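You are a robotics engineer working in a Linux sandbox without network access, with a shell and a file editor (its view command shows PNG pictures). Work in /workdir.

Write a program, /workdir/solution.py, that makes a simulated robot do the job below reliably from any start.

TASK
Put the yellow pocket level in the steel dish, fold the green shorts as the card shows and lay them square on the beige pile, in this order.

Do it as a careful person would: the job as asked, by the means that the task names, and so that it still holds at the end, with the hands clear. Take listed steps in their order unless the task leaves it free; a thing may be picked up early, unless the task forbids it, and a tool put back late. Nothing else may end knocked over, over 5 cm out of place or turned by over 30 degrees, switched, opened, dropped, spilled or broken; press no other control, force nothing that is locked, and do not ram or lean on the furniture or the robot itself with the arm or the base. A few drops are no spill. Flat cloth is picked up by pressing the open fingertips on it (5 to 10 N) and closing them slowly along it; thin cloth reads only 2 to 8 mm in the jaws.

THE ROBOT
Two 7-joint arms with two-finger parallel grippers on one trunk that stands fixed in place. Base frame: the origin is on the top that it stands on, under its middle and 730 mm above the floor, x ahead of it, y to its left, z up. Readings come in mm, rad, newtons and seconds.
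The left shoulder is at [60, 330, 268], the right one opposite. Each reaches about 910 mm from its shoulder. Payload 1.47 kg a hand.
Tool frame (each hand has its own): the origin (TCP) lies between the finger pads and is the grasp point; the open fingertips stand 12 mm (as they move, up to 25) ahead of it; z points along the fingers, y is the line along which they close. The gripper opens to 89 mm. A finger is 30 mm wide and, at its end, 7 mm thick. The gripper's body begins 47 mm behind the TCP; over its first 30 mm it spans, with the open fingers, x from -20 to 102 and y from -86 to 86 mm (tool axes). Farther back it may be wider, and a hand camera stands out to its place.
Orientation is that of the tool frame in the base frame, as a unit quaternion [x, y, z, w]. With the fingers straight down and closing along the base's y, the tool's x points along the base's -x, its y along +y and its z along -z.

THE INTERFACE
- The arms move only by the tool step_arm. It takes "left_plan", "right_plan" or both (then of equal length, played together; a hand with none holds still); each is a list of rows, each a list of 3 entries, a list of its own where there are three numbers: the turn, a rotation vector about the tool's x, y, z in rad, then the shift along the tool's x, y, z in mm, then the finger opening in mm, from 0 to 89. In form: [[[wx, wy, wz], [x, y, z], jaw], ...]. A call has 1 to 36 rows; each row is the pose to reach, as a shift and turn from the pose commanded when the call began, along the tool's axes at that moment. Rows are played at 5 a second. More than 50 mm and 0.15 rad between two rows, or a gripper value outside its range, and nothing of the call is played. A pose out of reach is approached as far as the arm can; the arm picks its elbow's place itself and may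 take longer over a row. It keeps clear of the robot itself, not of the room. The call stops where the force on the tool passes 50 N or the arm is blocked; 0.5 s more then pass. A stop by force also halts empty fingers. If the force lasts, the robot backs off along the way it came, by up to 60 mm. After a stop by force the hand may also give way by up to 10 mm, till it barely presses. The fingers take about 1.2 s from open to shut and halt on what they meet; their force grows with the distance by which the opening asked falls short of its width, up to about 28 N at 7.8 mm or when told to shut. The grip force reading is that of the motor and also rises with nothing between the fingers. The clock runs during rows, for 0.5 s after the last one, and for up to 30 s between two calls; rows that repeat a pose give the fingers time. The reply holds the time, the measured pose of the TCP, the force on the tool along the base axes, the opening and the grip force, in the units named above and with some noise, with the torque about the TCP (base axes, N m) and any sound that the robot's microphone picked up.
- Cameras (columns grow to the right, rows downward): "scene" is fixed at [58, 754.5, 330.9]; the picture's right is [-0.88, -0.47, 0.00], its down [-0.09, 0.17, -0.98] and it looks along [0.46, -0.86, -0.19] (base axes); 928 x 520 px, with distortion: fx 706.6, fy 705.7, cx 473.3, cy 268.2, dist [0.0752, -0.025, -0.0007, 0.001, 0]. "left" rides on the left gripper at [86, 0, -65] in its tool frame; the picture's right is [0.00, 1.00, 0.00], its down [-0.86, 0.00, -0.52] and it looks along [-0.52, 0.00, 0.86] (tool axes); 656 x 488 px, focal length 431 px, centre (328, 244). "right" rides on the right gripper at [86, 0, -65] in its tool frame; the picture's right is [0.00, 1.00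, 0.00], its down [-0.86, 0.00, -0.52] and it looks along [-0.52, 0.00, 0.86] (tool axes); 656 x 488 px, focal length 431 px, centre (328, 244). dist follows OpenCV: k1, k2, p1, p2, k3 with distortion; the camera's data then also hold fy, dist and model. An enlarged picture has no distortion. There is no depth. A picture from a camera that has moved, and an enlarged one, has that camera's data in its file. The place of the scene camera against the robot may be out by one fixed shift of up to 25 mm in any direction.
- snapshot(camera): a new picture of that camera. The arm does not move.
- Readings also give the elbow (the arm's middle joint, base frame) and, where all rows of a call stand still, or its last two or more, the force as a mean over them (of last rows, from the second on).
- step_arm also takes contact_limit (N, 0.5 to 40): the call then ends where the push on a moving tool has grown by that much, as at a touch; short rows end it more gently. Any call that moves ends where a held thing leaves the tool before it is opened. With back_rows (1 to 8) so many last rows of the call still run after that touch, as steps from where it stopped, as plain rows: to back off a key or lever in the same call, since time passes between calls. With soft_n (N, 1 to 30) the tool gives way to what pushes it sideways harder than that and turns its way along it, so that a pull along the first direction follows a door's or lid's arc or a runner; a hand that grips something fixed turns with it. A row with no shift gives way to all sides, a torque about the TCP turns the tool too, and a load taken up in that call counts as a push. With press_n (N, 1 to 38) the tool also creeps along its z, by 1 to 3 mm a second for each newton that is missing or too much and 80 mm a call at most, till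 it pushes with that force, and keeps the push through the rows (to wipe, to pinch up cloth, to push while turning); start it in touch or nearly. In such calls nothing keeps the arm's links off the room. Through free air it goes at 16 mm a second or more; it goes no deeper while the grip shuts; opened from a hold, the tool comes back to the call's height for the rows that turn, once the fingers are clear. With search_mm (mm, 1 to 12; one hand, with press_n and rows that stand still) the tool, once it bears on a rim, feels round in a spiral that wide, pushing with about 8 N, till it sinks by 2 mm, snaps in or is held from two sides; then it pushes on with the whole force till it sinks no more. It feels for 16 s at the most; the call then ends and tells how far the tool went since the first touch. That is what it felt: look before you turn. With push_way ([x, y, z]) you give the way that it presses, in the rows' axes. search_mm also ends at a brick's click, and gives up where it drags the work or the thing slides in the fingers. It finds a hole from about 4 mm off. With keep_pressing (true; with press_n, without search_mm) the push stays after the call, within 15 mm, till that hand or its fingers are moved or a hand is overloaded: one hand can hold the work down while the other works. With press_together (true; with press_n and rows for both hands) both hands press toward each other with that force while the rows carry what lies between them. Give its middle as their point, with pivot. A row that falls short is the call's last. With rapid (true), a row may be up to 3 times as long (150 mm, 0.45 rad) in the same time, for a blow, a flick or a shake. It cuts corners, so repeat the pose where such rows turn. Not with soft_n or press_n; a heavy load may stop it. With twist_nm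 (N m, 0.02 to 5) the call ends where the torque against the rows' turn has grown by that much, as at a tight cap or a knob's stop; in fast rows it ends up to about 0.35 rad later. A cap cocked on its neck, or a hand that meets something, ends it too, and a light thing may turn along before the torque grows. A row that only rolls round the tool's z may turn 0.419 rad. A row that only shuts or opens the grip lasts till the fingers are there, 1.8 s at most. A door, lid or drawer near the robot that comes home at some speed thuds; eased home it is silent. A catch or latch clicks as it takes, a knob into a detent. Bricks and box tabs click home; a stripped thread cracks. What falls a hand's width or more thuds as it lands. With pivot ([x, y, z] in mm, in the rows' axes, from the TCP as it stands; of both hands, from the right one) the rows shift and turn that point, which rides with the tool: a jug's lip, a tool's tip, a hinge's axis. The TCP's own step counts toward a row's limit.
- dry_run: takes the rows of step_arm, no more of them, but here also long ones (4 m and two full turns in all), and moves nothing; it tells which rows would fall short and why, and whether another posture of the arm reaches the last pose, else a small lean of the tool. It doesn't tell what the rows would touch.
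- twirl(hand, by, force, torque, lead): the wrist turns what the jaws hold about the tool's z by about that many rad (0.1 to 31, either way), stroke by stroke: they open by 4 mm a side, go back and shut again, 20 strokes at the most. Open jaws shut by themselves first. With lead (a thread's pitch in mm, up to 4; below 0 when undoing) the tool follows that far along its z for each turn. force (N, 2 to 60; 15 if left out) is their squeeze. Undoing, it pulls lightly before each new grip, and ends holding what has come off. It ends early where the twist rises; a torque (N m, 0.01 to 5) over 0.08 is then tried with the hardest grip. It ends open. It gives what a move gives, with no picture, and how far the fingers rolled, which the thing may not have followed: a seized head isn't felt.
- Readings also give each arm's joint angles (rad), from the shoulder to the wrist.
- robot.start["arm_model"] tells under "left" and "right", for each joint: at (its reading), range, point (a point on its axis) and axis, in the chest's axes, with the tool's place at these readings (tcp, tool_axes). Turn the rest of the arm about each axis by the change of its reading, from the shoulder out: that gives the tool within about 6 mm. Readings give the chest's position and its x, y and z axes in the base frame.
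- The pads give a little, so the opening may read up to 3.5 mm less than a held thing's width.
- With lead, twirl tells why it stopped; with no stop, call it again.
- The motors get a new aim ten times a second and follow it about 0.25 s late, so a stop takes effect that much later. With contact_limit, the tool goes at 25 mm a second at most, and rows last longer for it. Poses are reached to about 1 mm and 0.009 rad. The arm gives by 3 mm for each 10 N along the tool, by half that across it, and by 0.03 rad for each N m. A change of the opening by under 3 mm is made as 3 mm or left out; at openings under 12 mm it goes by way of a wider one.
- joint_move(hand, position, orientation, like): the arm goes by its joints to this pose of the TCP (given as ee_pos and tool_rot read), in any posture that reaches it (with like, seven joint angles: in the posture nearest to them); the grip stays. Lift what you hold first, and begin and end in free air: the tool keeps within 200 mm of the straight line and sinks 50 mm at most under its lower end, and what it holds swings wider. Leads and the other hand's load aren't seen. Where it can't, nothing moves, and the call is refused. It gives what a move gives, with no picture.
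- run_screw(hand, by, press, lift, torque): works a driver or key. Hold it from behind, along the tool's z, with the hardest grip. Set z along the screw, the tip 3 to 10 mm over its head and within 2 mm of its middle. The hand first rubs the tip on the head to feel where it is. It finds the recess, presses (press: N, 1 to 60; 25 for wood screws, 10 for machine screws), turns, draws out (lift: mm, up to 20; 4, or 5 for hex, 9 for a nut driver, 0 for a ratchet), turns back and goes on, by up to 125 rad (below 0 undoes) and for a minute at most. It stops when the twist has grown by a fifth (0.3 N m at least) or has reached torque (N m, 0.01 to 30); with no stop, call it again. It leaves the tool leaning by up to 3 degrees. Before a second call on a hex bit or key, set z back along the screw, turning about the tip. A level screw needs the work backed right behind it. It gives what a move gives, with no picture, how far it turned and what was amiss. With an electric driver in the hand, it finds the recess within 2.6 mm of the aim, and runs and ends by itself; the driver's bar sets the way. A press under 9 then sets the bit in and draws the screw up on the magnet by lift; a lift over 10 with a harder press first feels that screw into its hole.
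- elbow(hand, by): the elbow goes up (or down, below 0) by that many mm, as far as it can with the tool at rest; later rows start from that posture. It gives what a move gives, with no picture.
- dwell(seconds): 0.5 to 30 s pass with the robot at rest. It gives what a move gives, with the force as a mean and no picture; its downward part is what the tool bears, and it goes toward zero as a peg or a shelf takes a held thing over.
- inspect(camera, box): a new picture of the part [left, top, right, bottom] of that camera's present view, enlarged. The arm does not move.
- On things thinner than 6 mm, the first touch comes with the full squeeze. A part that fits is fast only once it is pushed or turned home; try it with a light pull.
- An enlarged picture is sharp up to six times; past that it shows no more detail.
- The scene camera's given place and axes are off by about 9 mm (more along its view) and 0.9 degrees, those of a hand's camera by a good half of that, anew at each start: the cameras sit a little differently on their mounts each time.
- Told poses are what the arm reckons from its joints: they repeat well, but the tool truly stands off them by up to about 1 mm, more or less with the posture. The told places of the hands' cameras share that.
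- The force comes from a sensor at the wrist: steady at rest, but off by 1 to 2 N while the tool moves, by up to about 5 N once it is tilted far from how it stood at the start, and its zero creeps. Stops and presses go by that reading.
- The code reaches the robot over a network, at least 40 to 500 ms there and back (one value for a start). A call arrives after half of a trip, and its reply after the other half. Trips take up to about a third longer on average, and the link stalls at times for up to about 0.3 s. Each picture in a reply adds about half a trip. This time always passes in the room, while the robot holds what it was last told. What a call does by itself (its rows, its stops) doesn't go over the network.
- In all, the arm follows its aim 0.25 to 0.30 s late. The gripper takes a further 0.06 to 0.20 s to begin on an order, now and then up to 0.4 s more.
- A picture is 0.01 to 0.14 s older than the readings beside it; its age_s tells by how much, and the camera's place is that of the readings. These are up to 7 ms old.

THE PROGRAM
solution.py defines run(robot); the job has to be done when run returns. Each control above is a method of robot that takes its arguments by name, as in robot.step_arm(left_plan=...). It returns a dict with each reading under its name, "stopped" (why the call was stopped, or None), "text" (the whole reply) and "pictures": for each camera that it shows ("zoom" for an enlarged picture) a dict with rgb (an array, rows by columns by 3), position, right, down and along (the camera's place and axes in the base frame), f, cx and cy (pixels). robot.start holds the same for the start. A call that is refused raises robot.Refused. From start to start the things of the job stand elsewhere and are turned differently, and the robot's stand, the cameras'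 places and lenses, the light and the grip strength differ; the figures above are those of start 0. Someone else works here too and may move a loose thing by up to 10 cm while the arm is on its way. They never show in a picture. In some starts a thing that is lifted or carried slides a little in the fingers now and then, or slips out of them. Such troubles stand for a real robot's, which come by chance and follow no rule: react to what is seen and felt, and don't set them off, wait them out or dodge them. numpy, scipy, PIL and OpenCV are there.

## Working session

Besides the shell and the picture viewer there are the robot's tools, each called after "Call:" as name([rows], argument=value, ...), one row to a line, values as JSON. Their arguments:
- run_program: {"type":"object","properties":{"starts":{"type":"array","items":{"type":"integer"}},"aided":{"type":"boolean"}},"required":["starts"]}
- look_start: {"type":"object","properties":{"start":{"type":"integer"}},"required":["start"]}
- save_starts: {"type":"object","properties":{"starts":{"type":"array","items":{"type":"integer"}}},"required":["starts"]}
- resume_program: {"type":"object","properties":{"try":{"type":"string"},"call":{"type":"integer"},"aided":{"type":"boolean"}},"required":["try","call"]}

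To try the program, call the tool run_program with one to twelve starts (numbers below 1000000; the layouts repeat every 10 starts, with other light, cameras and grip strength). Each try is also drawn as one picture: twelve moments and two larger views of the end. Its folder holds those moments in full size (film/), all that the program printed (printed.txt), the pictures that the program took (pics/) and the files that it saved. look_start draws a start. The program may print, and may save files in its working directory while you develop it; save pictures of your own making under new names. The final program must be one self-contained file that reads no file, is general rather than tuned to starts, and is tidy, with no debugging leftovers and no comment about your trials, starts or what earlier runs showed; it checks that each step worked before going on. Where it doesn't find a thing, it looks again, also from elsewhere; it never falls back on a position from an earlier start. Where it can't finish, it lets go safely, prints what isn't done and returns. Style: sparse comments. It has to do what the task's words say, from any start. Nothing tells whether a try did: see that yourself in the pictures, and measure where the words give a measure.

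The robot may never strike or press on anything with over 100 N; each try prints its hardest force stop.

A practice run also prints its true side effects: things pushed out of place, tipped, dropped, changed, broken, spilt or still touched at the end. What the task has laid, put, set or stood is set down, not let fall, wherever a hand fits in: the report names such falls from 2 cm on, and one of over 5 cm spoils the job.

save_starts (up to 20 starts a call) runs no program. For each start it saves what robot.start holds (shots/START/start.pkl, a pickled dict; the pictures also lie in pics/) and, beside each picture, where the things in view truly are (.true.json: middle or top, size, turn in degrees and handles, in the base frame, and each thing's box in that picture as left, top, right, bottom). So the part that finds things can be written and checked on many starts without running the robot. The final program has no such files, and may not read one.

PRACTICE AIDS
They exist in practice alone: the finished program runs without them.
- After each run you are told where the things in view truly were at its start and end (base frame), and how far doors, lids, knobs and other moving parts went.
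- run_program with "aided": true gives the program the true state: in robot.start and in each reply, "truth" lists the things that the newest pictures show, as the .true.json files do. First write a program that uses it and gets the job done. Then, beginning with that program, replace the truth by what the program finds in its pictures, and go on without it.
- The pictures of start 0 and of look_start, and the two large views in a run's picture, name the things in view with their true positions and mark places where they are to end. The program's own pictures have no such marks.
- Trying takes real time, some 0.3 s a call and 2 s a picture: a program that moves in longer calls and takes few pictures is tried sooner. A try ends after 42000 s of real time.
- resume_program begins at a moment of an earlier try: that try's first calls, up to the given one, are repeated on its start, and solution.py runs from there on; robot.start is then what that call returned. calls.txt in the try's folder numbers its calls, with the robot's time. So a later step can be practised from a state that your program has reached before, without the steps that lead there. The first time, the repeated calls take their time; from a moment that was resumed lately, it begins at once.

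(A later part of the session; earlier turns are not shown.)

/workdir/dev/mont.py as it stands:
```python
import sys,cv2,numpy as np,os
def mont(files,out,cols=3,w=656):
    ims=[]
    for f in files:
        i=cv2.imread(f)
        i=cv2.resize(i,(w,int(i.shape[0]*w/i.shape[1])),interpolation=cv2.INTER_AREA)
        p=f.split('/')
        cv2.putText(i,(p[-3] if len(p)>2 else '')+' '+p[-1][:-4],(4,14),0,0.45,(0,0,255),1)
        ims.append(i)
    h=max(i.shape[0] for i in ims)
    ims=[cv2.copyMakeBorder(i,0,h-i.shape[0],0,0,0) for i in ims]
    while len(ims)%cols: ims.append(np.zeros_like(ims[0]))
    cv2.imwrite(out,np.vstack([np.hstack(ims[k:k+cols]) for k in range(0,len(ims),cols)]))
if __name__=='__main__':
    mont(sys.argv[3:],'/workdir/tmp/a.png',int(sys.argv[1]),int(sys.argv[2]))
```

View /workdir/tmp/b0.png

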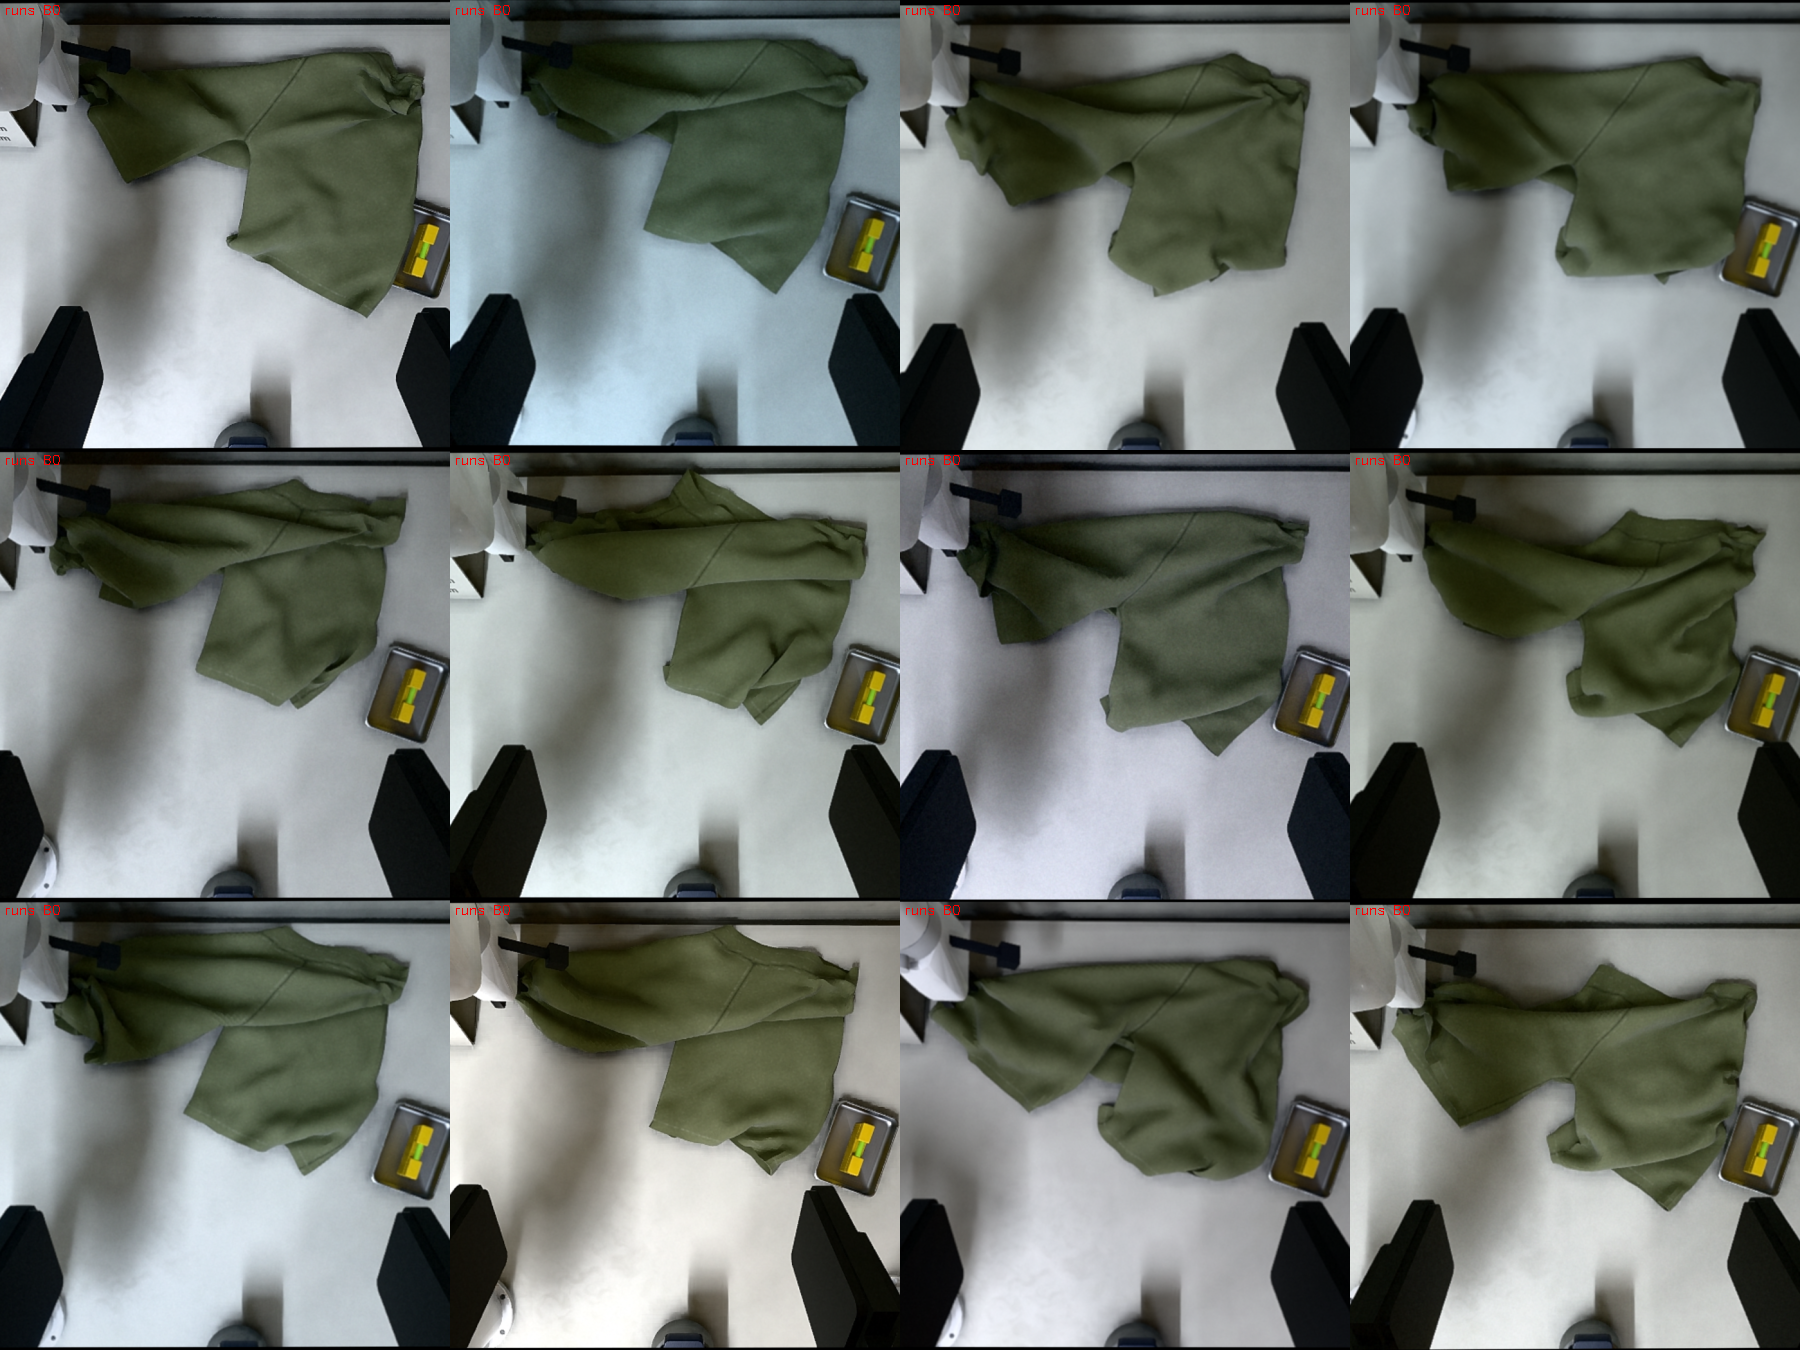

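View /workdir/tmp/c.png

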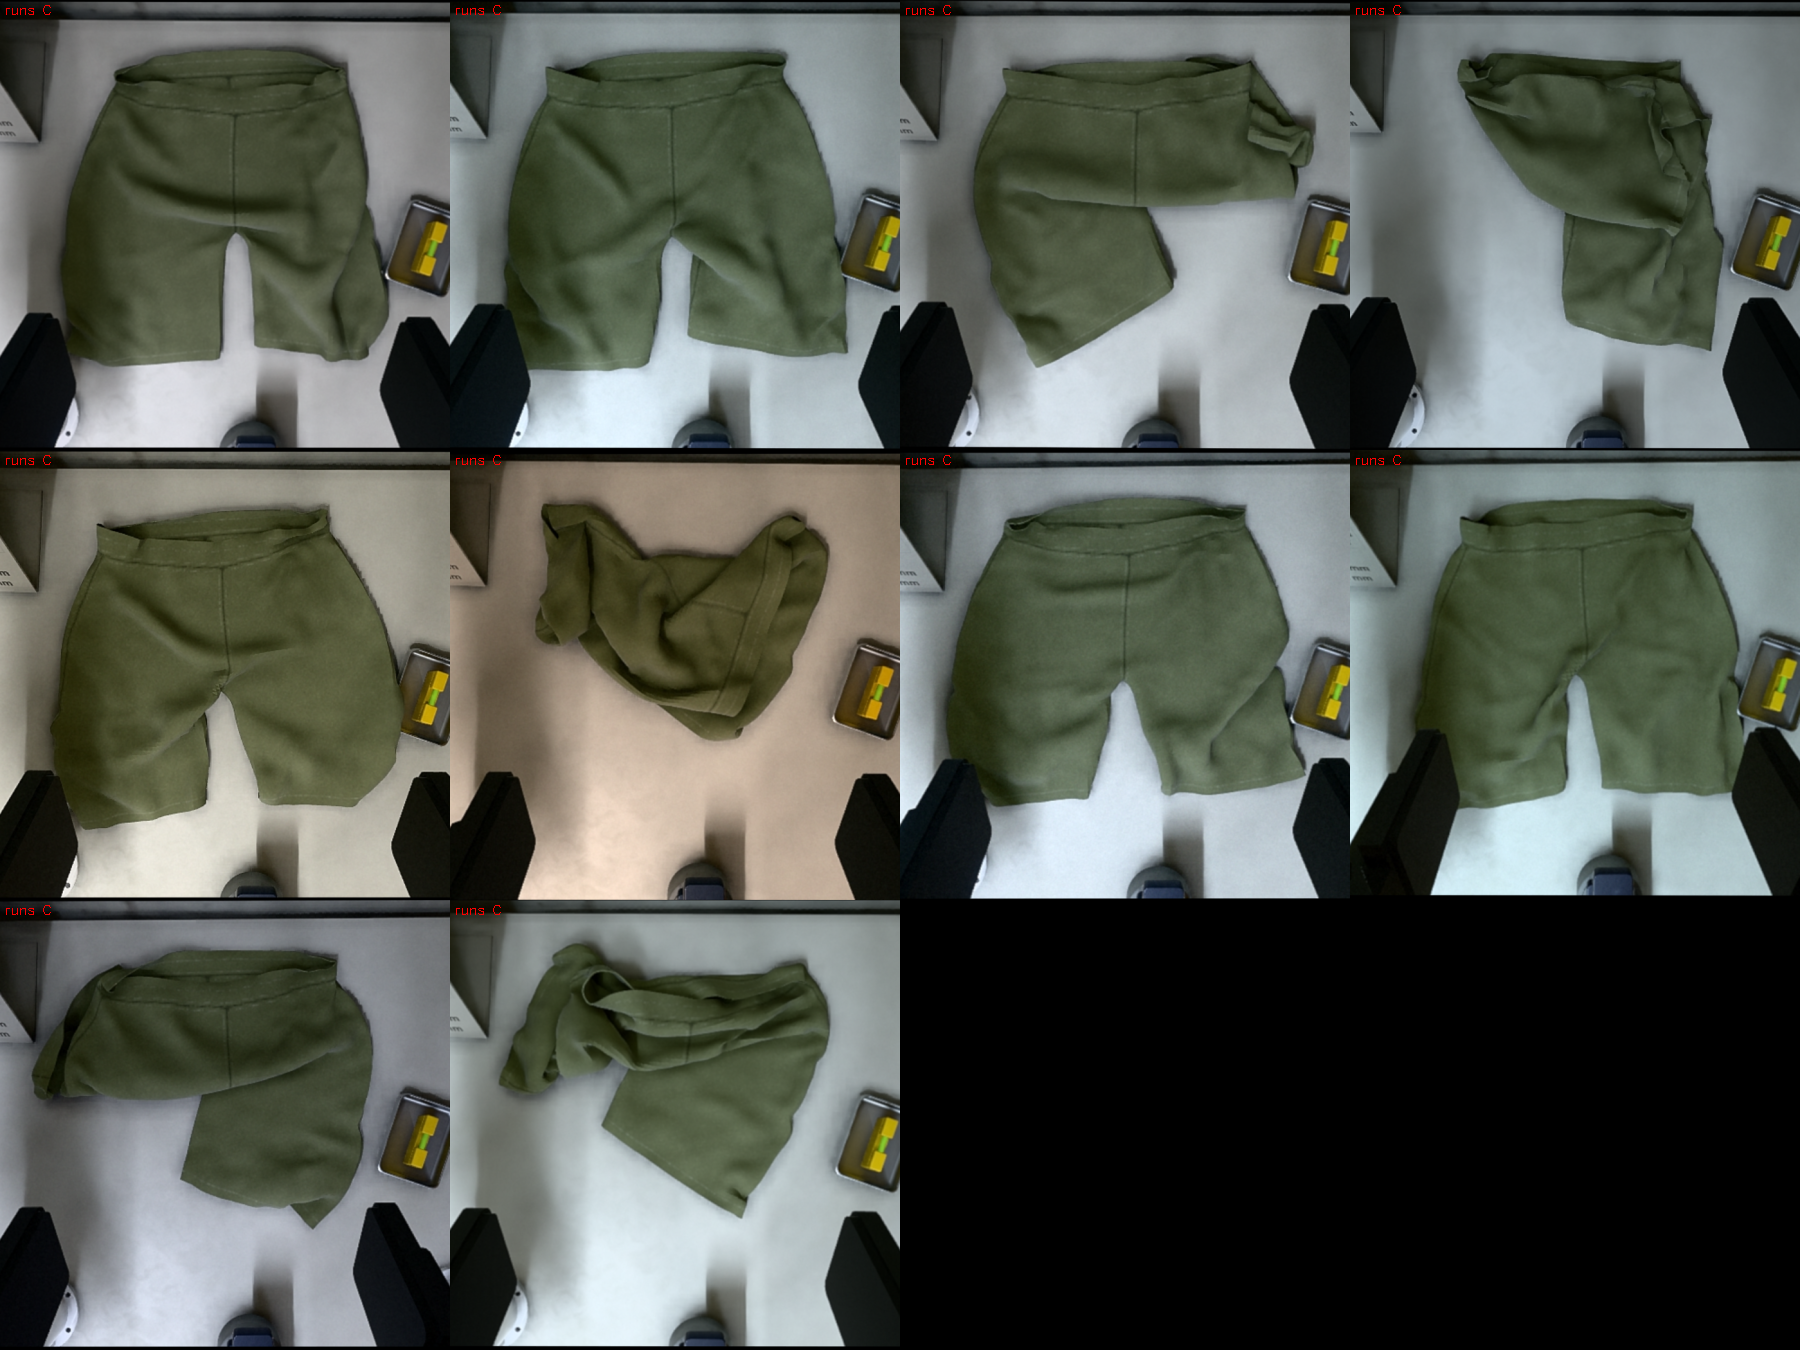

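View /workdir/tmp/d.png

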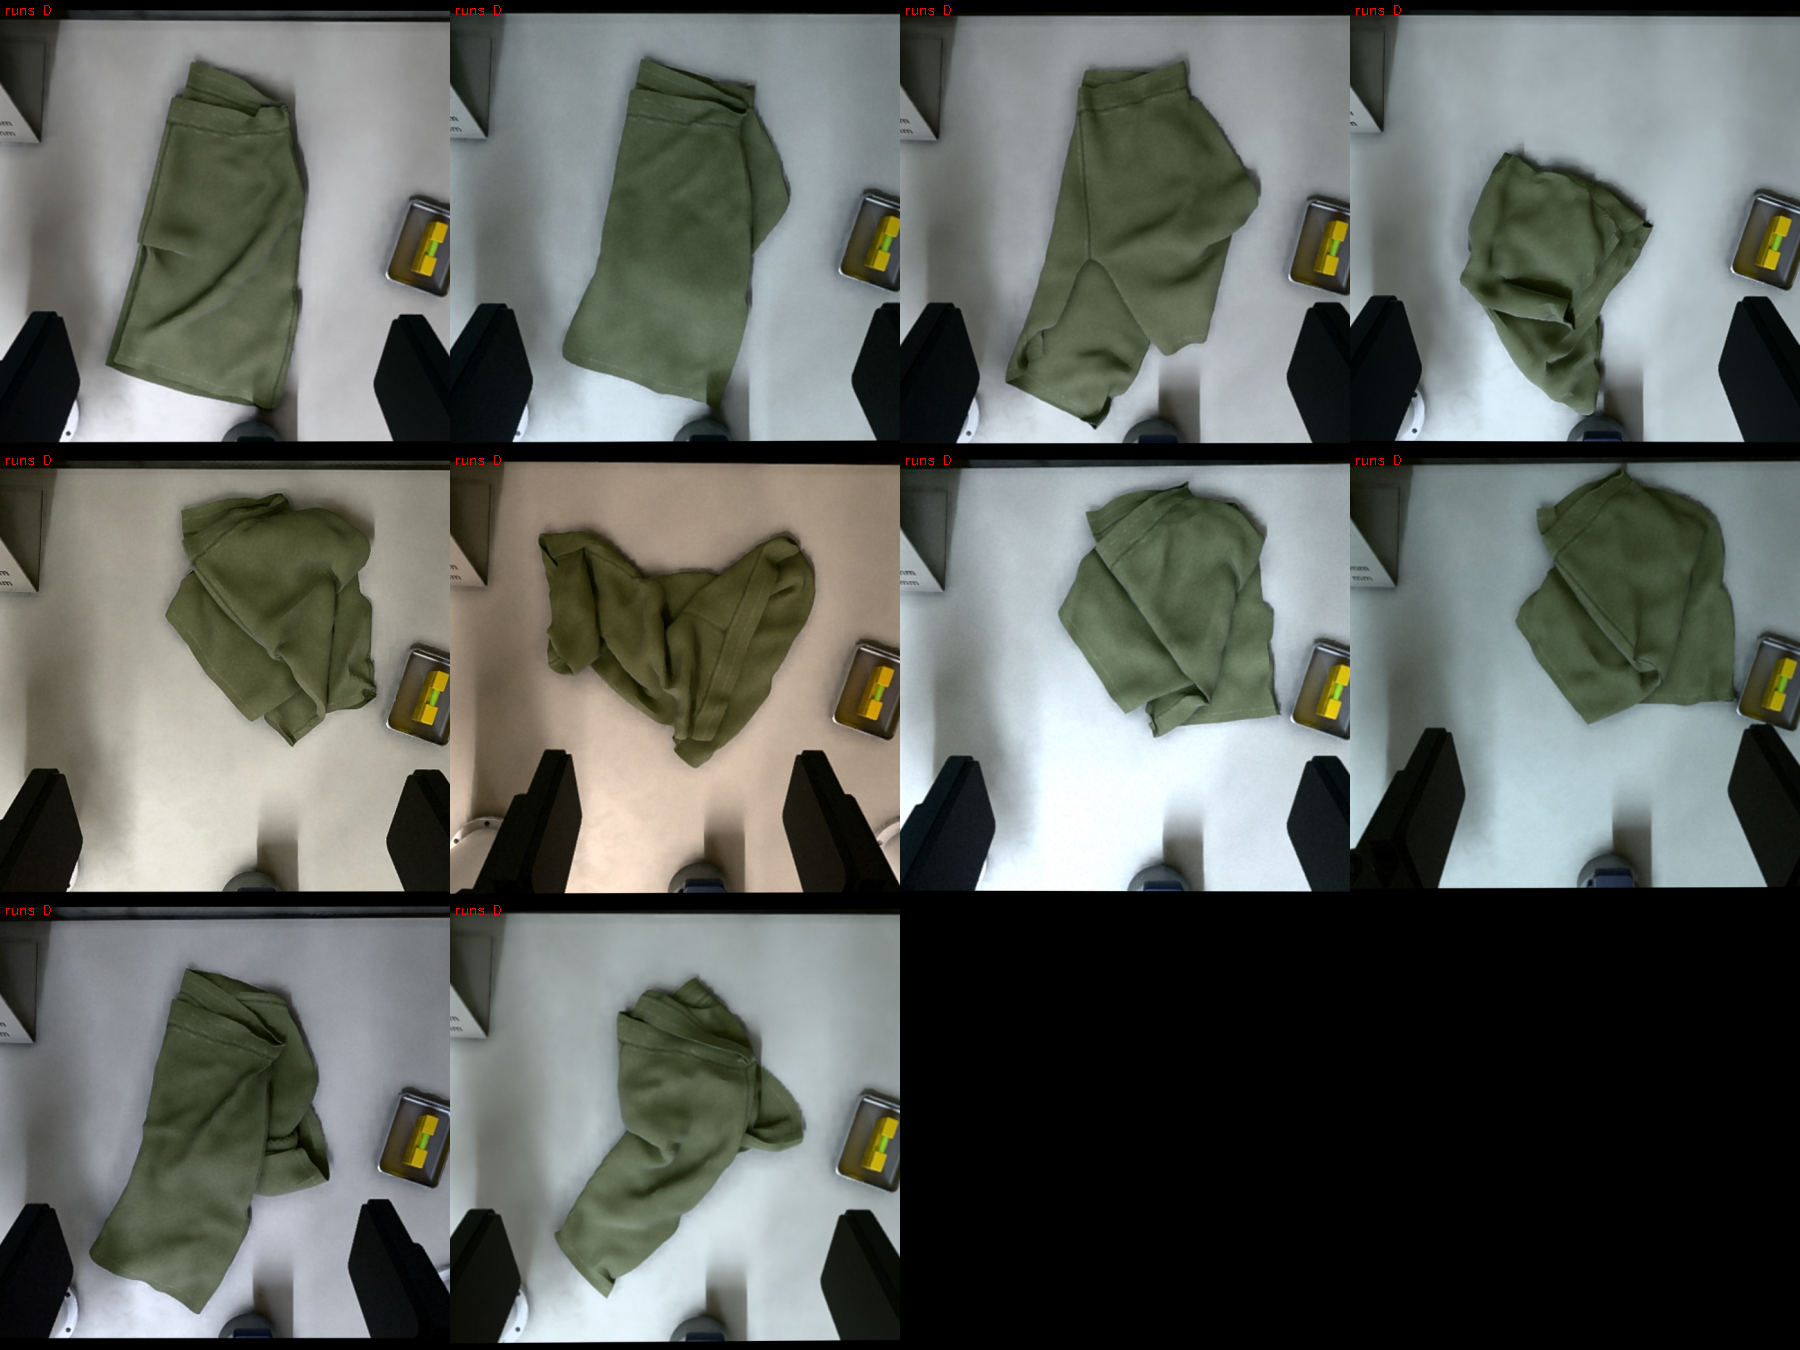

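View /workdir/tmp/f.png

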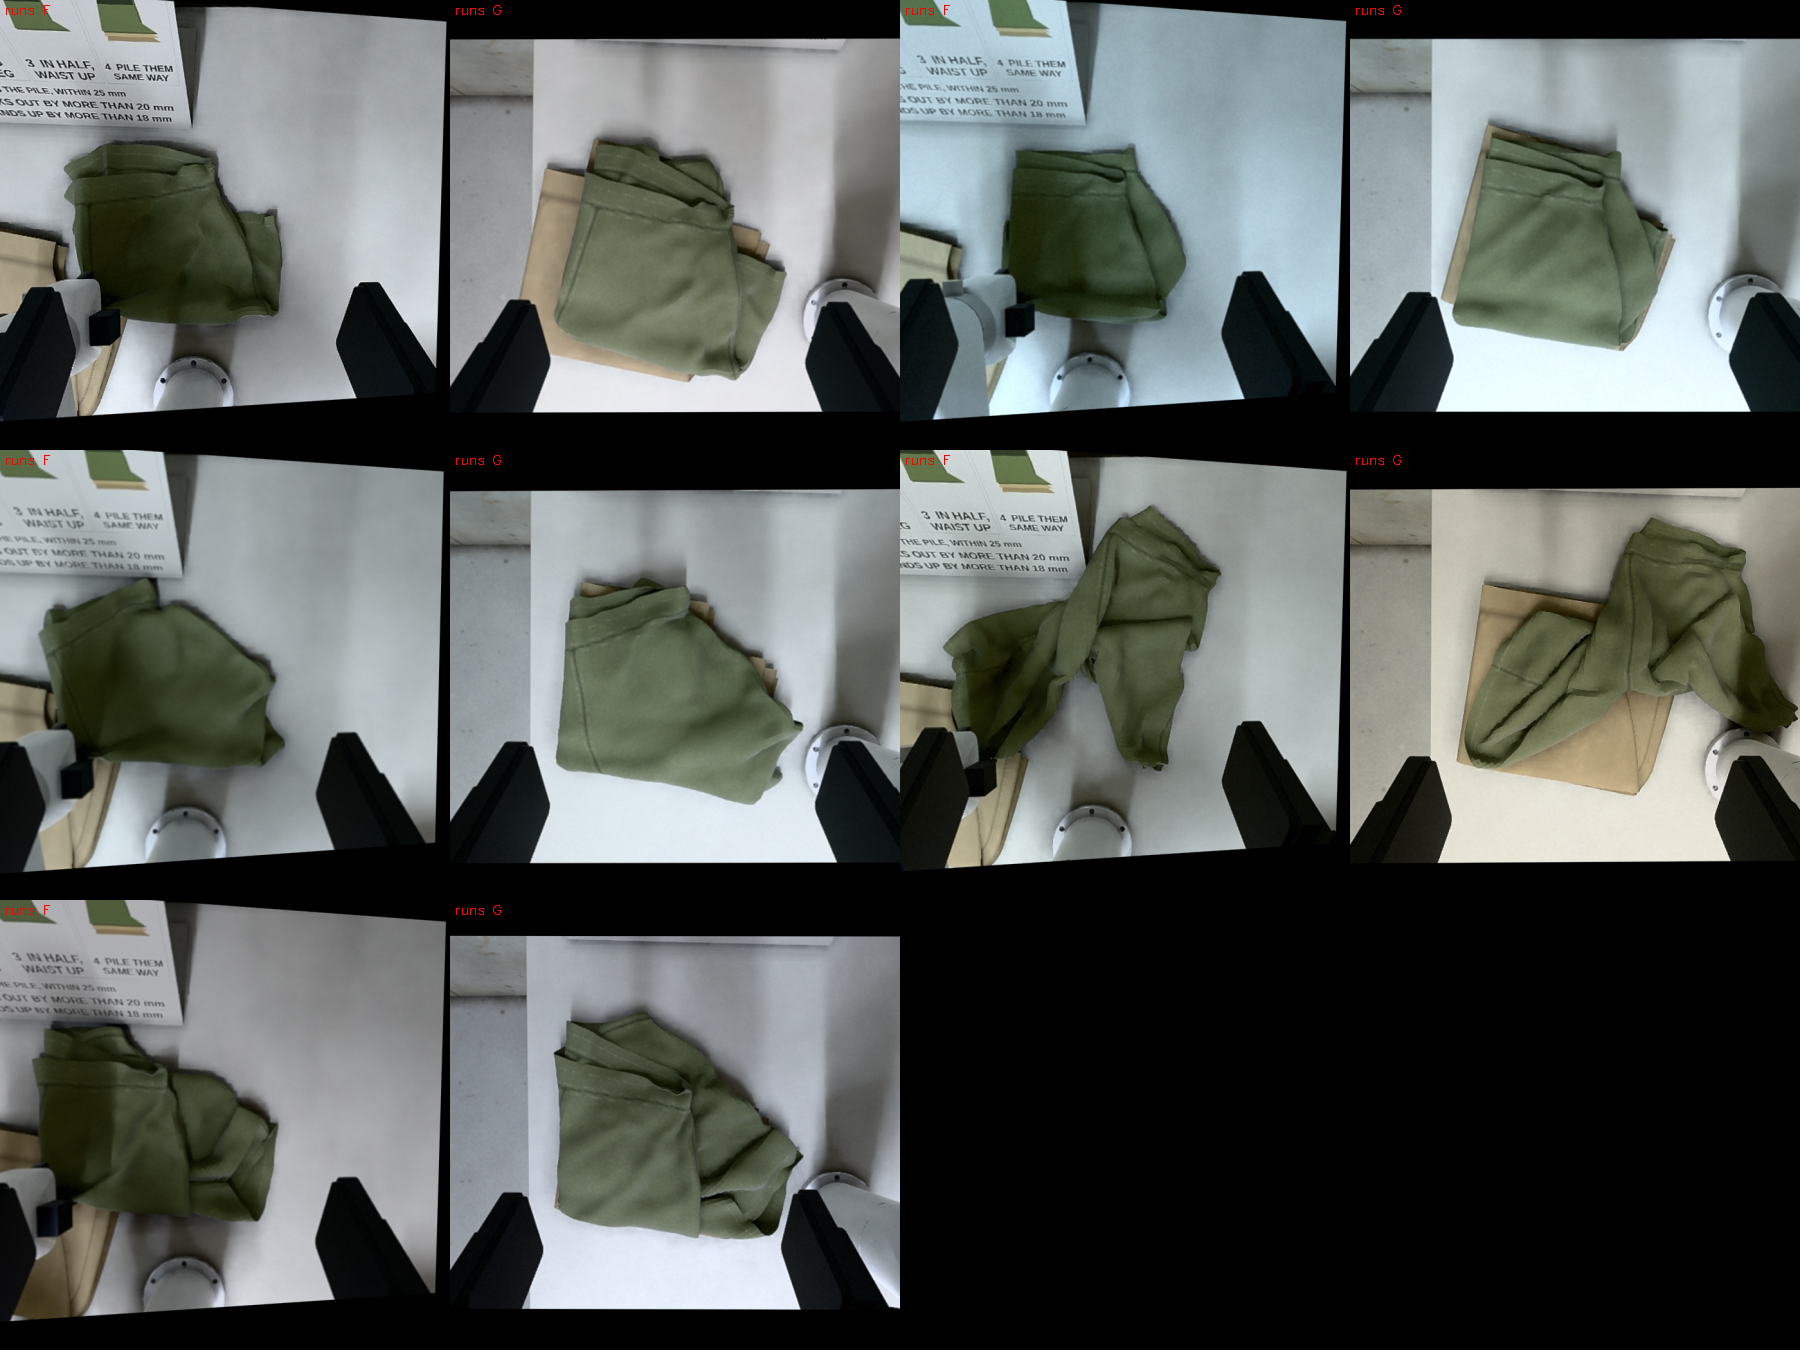

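```bash
cd /workdir; S="6 16 26 36 46 56 66 76 86 96 106 116"; python3 dev/mont.py 4 450 $(for s in $S; do ls runs/019_start$s/B1.png 2>/dev/null; done); cp tmp/a.png tmp/b1.png; cat runs/019_start16/log.txt | cut -c1-260; cat runs/019_start16/calls.txt | tail -5
```

```text
variant 1 style 1 [(520, 260)] waist [(250, 415)] 20 56 1.5 centre 70 26 44 djaw 76
level t=11.6 real=34 | l [300, 400, 400] gap 88.8 F [0.0, 0.1, 0.1] | r [277, -66, 29] gap 18.0 F [-0.1, -0.3, 0.1]
   stopped: stopped in row 6 (right hand): the held thing left the tool; the commanded pose is now the measured one
level placed t=16.6 real=47 | l [300, 400, 400] gap 88.8 F [0.0, 0.1, 0.1] | r [298, -167, 200] gap 60.5 F [0.2, 0.3, -0.1]
level t=22.2 real=63 | l [300, 400, 400] gap 88.8 F [0.0, 0.0, 0.1] | r [287, -116, 29] gap 18.0 F [-0.3, -0.1, 0.4]
level placed t=28.1 real=82 | l [300, 400, 400] gap 88.8 F [0.0, 0.1, 0.1] | r [322, -267, 200] gap 60.0 F [-0.2, -0.1, -0.4]
   T A c [302.0, 158.0, 27.0] own [[271.0, 183.0, 1.0], [240.0, 81.0, 1.0], [432.0, 109.0, 2.0], [342.0, 224.0, 1.0]] neck [396.0, 256.0, 1.0] top 97.0 open 0.24
   T  c [302.0, 158.0, 27.0] own [[271.0, 183.0, 1.0], [240.0, 81.0, 1.0], [432.0, 109.0, 2.0], [342.0, 224.0, 1.0]] neck [396.0, 256.0, 1.0] top 97.0 open 0.24
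   tip right [462.1 102.2] -> [460.7 113.2] angle 116.64064516341952
low t=41.8 real=159 | l [280, 380, 400] gap 88.8 F [0.0, 0.0, 0.2] | r [435, 127, 34] gap 54.0 F [-0.2, -0.1, 0.0]
pinched t=46.0 real=295 | l [280, 380, 400] gap 88.8 F [0.0, -0.1, 0.3] | r [437, 130, 30] gap 9.6 F [0.0, 0.3, 7.0]
single t=52.0 real=500 | l [280, 380, 400] gap 88.8 F [0.0, 0.0, 0.3] | r [319, 133, 644] gap 3.6 F [1.5, -0.1, -2.1]
   T  c [329.0, 145.0, 316.0] own [[321.0, 196.0, 23.0], [263.0, 131.0, 171.0], [339.0, 92.0, 582.0], [325.0, 54.0, 322.0]] neck [292.0, 47.0, 395.0] top 630.0 open 0.13
trailed t=55.9 real=607 | l [280, 380, 400] gap 88.8 F [0.0, 0.0, 0.2] | r [328, -330, 298] gap 3.1 F [-0.5, 0.8, -1.2]
   T T0 c [317.0, -154.0, 68.0] own [[271.0, 84.0, 1.0], [260.0, -112.0, 1.0], [350.0, -365.0, 242.0], [417.0, -214.0, 28.0]] neck [347.0, -298.0, 57.0] top 288.0 open 0.32
   tip left [312.4 130.1] -> [291.  142.3] angle 116.21239596459112
low t=64.8 real=815 | l [289, 115, 34] gap 45.6 F [0.1, 0.4, 0.7] | r [328, -330, 298] gap 3.1 F [-0.5, 0.9, -1.4]
pinched t=69.4 real=954 | l [290, 114, 28] gap 5.3 F [-0.6, -0.4, 7.6] | r [328, -330, 298] gap 3.1 F [-0.4, 0.9, -1.1]
hung t=73.6 real=1087 | l [279, 221, 517] gap 4.8 F [0.0, -0.5, -1.2] | r [279, -178, 516] gap 3.1 F [-0.1, 0.7, -1.5]
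span 430 t=74.5 real=1122 | l [279, 236, 517] gap 4.8 F [0.0, -0.7, -0.9] | r [279, -193, 516] gap 3.1 F [-0.3, 0.9, -1.5]
span 460 t=75.5 real=1170 | l [279, 251, 516] gap 4.8 F [0.0, -0.8, -0.9] | r [279, -208, 516] gap 3.1 F [-0.3, 0.9, -1.5]
span 490 t=76.5 real=1215 | l [279, 266, 516] gap 4.8 F [-0.2, -1.1, -1.2] | r [279, -222, 517] gap 3.1 F [-0.2, 1.3, -1.3]
   T  c [281.0, -8.0, 348.0] own [[264.0, 233.0, 479.0], [236.0, -110.0, 60.0], [296.0, -250.0, 455.0], [319.0, -14.0, 261.0]] neck [281.0, -128.0, 299.0] top 517.0 open 0.19
laid t=81.8 real=1476 | l [574, 263, 36] gap 4.8 F [0.0, -0.1, 1.1] | r [574, -222, 37] gap 3.6 F [-0.7, 0.5, 5.6]
free t=85.7 real=1674 | l [573, 263, 36] gap 4.8 F [0.1, 0.1, 1.4] | r [543, -221, 155] gap 88.8 F [-0.1, 0.3, -0.2]
   T B0 c [526.0, -12.0, 13.0] own [[559.0, 226.0, 8.0], [252.0, -121.0, 2.0], [588.0, -265.0, 3.0], [524.0, -28.0, 2.0]] neck [512.0, -127.0, 2.0] top 65.0 open 0.51
   tip right [ 255.7 -138.4] -> [ 251.  -132.6] angle 85.40907432700473
low t=94.3 real=2020 | l [573, 263, 36] gap 4.8 F [0.1, 0.1, 1.4] | r [277, -131, 34] gap 46.3 F [-0.3, 0.3, 0.1]
pinched t=102.8 real=2329 | l [573, 263, 36] gap 4.8 F [0.1, 0.0, 1.4] | r [279, -128, 27] gap 3.1 F [-0.5, 0.9, 8.2]
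hung t=106.7 real=2452 | l [280, 221, 517] gap 4.8 F [0.0, -0.2, -1.4] | r [282, -181, 517] gap 3.1 F [-0.2, 0.4, -1.1]
span 430 t=107.8 real=2482 | l [279, 236, 516] gap 4.8 F [-0.2, -0.3, -1.3] | r [282, -196, 517] gap 3.1 F [-0.2, 0.5, -1.3]
span 460 t=109.0 real=2511 | l [279, 251, 517] gap 4.8 F [0.0, -0.3, -1.3] | r [282, -211, 517] gap 3.1 F [0.0, 0.6, -1.1]
span 490 t=109.9 real=2537 | l [279, 266, 516] gap 4.8 F [0.0, -0.4, -1.2] | r [282, -226, 516] gap 3.1 F [-0.1, 0.6, -1.4]
   T  c [285.0, 50.0, 294.0] own [[267.0, 232.0, 473.0], [280.0, -252.0, 484.0], [325.0, -86.0, 54.0], [299.0, 238.0, 138.0]] neck [281.0, 94.0, 83.0] top 516.0 open 0.17
laid t=115.1 real=2684 | l [574, 263, 36] gap 4.8 F [-0.7, 0.2, 2.5] | r [574, -224, 35] gap 3.1 F [-1.0, 1.1, 5.0]
free t=117.8 real=2784 | l [543, 263, 154] gap 85.9 F [0.0, -0.1, 0.1] | r [574, -223, 35] gap 3.1 F [-0.7, 0.4, 4.8]
   T B1 c [489.0, 45.0, 9.0] own [[556.0, 227.0, 16.0], [573.0, -251.0, 12.0], [256.0, -75.0, 19.0], [378.0, 241.0, 1.0]] neck [301.0, 109.0, 5.0] top 55.0 open 0.6
   waist? [364.4 256.9] [253.8 -80.6] off 14 steep 0.87 bends 52 83
free t=126.1 real=3017 | l [320, 20, 520] gap 88.8 F [0.2, 0.7, 0.3] | r [544, -223, 152] gap 85.7 F [0.1, 0.0, -0.2]
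waist [364.4 256.9] [253.8 -80.6] -> [354.6 255.7] [257.  -77.1]
low t=136.0 real=3072 | l [365, 227, 33] gap 55.7 F [-0.3, 0.0, 0.3] | r [282, -61, 32] gap 55.7 F [0.2, 0.3, 0.2]
pinched t=145.4 real=3524 | l [367, 226, 27] gap 4.1 F [2.2, -0.6, 7.7] | r [285, -60, 28] gap 10.3 F [2.3, 0.0, 7.7]
hung waist t=149.0 real=3730 | l [384, 181, 534] gap 3.1 F [-0.1, -0.1, -1.0] | r [382, -100, 535] gap 10.3 F [0.1, 0.0, -1.4]
span 305 t=150.0 real=3789 | l [383, 191, 535] gap 3.1 F [-0.1, -0.5, -1.1] | r [383, -110, 534] gap 10.3 F [-0.1, 0.6, -1.6]
span 325 t=151.0 real=3833 | l [383, 198, 535] gap 3.1 F [0.1, -6.3, -0.6] | r [381, -118, 534] gap 10.3 F [0.0, 6.1, -1.8]
   T  c [372.0, 46.0, 298.0] own [[380.0, 241.0, 63.0], [406.0, -185.0, 72.0], [376.0, -137.0, 530.0], [364.0, 202.0, 509.0]] neck [372.0, 58.0, 532.0] top 542.0 open 0.13
spread t=159.5 real=4251 | l [573, 198, 29] gap 3.6 F [-0.2, -6.2, 1.2] | r [572, -120, 29] gap 10.3 F [-0.1, 6.8, 1.0]
free t=163.7 real=4375 | l [574, 202, 147] gap 88.3 F [-0.2, -0.4, -0.4] | r [574, -123, 147] gap 88.3 F [-0.2, 0.2, -0.4]
   T C c [372.0, 52.0, 7.0] own [[160.0, 253.0, 2.0], [158.0, -209.0, 1.0], [602.0, -121.0, 18.0], [580.0, 226.0, 30.0]] neck [615.0, 69.0, 8.0] top 37.0 open 0.86
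gap 51.0
gap 52.0
centre grips [594.  56.] [194.  44.]
low t=178.5 real=4521 | l [194, 45, 30] gap 69.6 F [-0.1, 0.0, 0.1] | r [594, 56, 35] gap 43.7 F [0.1, 0.3, 0.2]
pinched t=187.8 real=4815 | l [195, 42, 27] gap 2.4 F [1.3, 0.8, 7.7] | r [596, 57, 27] gap 8.9 F [0.0, -0.8, 7.9]
hung centre t=190.5 real=4885 | l [158, 35, 348] gap 2.4 F [0.5, -0.1, -0.9] | r [542, -33, 344] gap 8.9 F [-0.5, 0.3, -1.3]
span 410 t=191.4 real=4907 | l [149, 37, 346] gap 2.4 F [1.0, -0.2, -0.7] | r [551, -35, 343] gap 8.9 F [-1.1, 0.5, -1.4]
span 418 t=192.5 real=4929 | l [144, 37, 347] gap 2.4 F [1.2, -0.4, -0.9] | r [556, -36, 343] gap 8.9 F [-1.0, 0.4, -1.5]
span 426 t=193.5 real=4951 | l [141, 38, 347] gap 2.4 F [1.4, -0.1, -1.0] | r [559, -36, 343] gap 8.9 F [-1.5, 0.5, -1.2]
span 434 t=194.5 real=4974 | l [136, 39, 347] gap 2.4 F [1.9, -0.4, -1.0] | r [563, -37, 344] gap 8.9 F [-2.0, 0.3, -1.4]
span 440 t=195.5 real=4998 | l [134, 39, 348] gap 2.4 F [2.4, -0.4, -1.1] | r [566, -37, 344] gap 8.9 F [-2.2, 0.6, -1.3]
   T  c [368.0, 7.0, 178.0] own [[297.0, 140.0, 1.0], [117.0, 30.0, 70.0], [555.0, -70.0, 156.0], [587.0, -18.0, 151.0]] neck [590.0, -38.0, 318.0] top 332.0 open 0.2
laid centre t=202.7 real=5286 | l [157, 208, 32] gap 2.4 F [1.9, -1.2, 0.7] | r [581, 94, 29] gap 8.9 F [-2.8, -0.2, 2.8]
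free t=206.5 real=5487 | l [157, 209, 151] gap 88.8 F [0.2, -0.1, -0.3] | r [581, 93, 146] gap 87.6 F [-0.6, 0.2, -0.3]
   T D c [350.0, 29.0, 10.0] own [[267.0, 47.0, 1.0], [76.0, -16.0, 2.0], [524.0, -61.0, 27.0], [560.0, -64.0, 1.0]] neck [603.0, 89.0, 4.0] top 39.0 open 0.48
D grips [335.3 126.7] [299.5 -48.9] theta -11.537838420988576 length 528.7394884583592 width 298.52972844349165 235.2250334117529
low t=218.4 real=5561 | l [335, 126, 28] gap 76.1 F [-0.5, -0.2, 0.4] | r [300, -48, 30] gap 76.1 F [0.5, 0.5, 3.2]
pinched t=224.2 real=5925 | l [337, 124, 31] gap 13.9 F [-1.2, -0.1, 9.8] | r [301, -47, 33] gap 11.5 F [-1.0, 0.6, 8.7]
hung half t=227.5 real=6080 | l [435, 338, 306] gap 12.5 F [-0.2, -0.3, -0.9] | r [443, 162, 302] gap 10.8 F [-0.3, 0.5, -1.6]
span 194 t=228.4 real=6121 | l [435, 342, 307] gap 12.5 F [0.2, -12.0, -0.8] | r [440, 158, 304] gap 10.8 F [-0.4, 12.3, -1.9]
   T  c [436.0, 247.0, 194.0] own [[442.0, 258.0, 162.0], [378.0, 144.0, 93.0], [479.0, 190.0, 90.0], [442.0, 193.0, 40.0]] neck [454.0, 354.0, 43.0] top 310.0 open 0.1
laid half t=233.6 real=6354 | l [207, 428, 52] gap 10.1 F [3.2, -14.0, 4.8] | r [214, 240, 55] gap 10.8 F [0.0, 11.7, 0.4]
free t=238.6 real=6515 | l [207, 431, 53] gap 10.1 F [0.9, -3.9, 2.8] | r [255, 194, 156] gap 88.8 F [-0.2, 0.3, 0.0]
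   T F c [282.0, 331.0, 17.0] own [[309.0, 351.0, 8.0], [330.0, 210.0, 11.0], [400.0, 275.0, 27.0], [441.0, 268.0, 3.0]] neck [443.0, 437.0, 6.0] top 60.0 open 0.27
on pile t=248.5 real=6769 | l [85, 731, 70] gap 10.1 F [0.9, -1.3, 4.4] | r [280, -380, 400] gap 88.8 F [0.0, 0.3, -0.1]
free t=251.5 real=6831 | l [85, 729, 189] gap 88.8 F [-0.2, 0.1, 0.1] | r [280, -380, 400] gap 88.8 F [0.1, 0.3, -0.2]
   T G c [150.0, 621.0, 47.0] own [[191.0, 635.0, 42.0], [190.0, 473.0, 44.0], [259.0, 556.0, 59.0], [299.0, 535.0, 40.0]] neck [323.0, 708.0, 36.0] top 81.0 open 0.28
111 244.9 s joint_move
112 248.5 s step_arm
113 251.5 s step_arm
114 254.7 s joint_move
115 255.0 s snapshot
```

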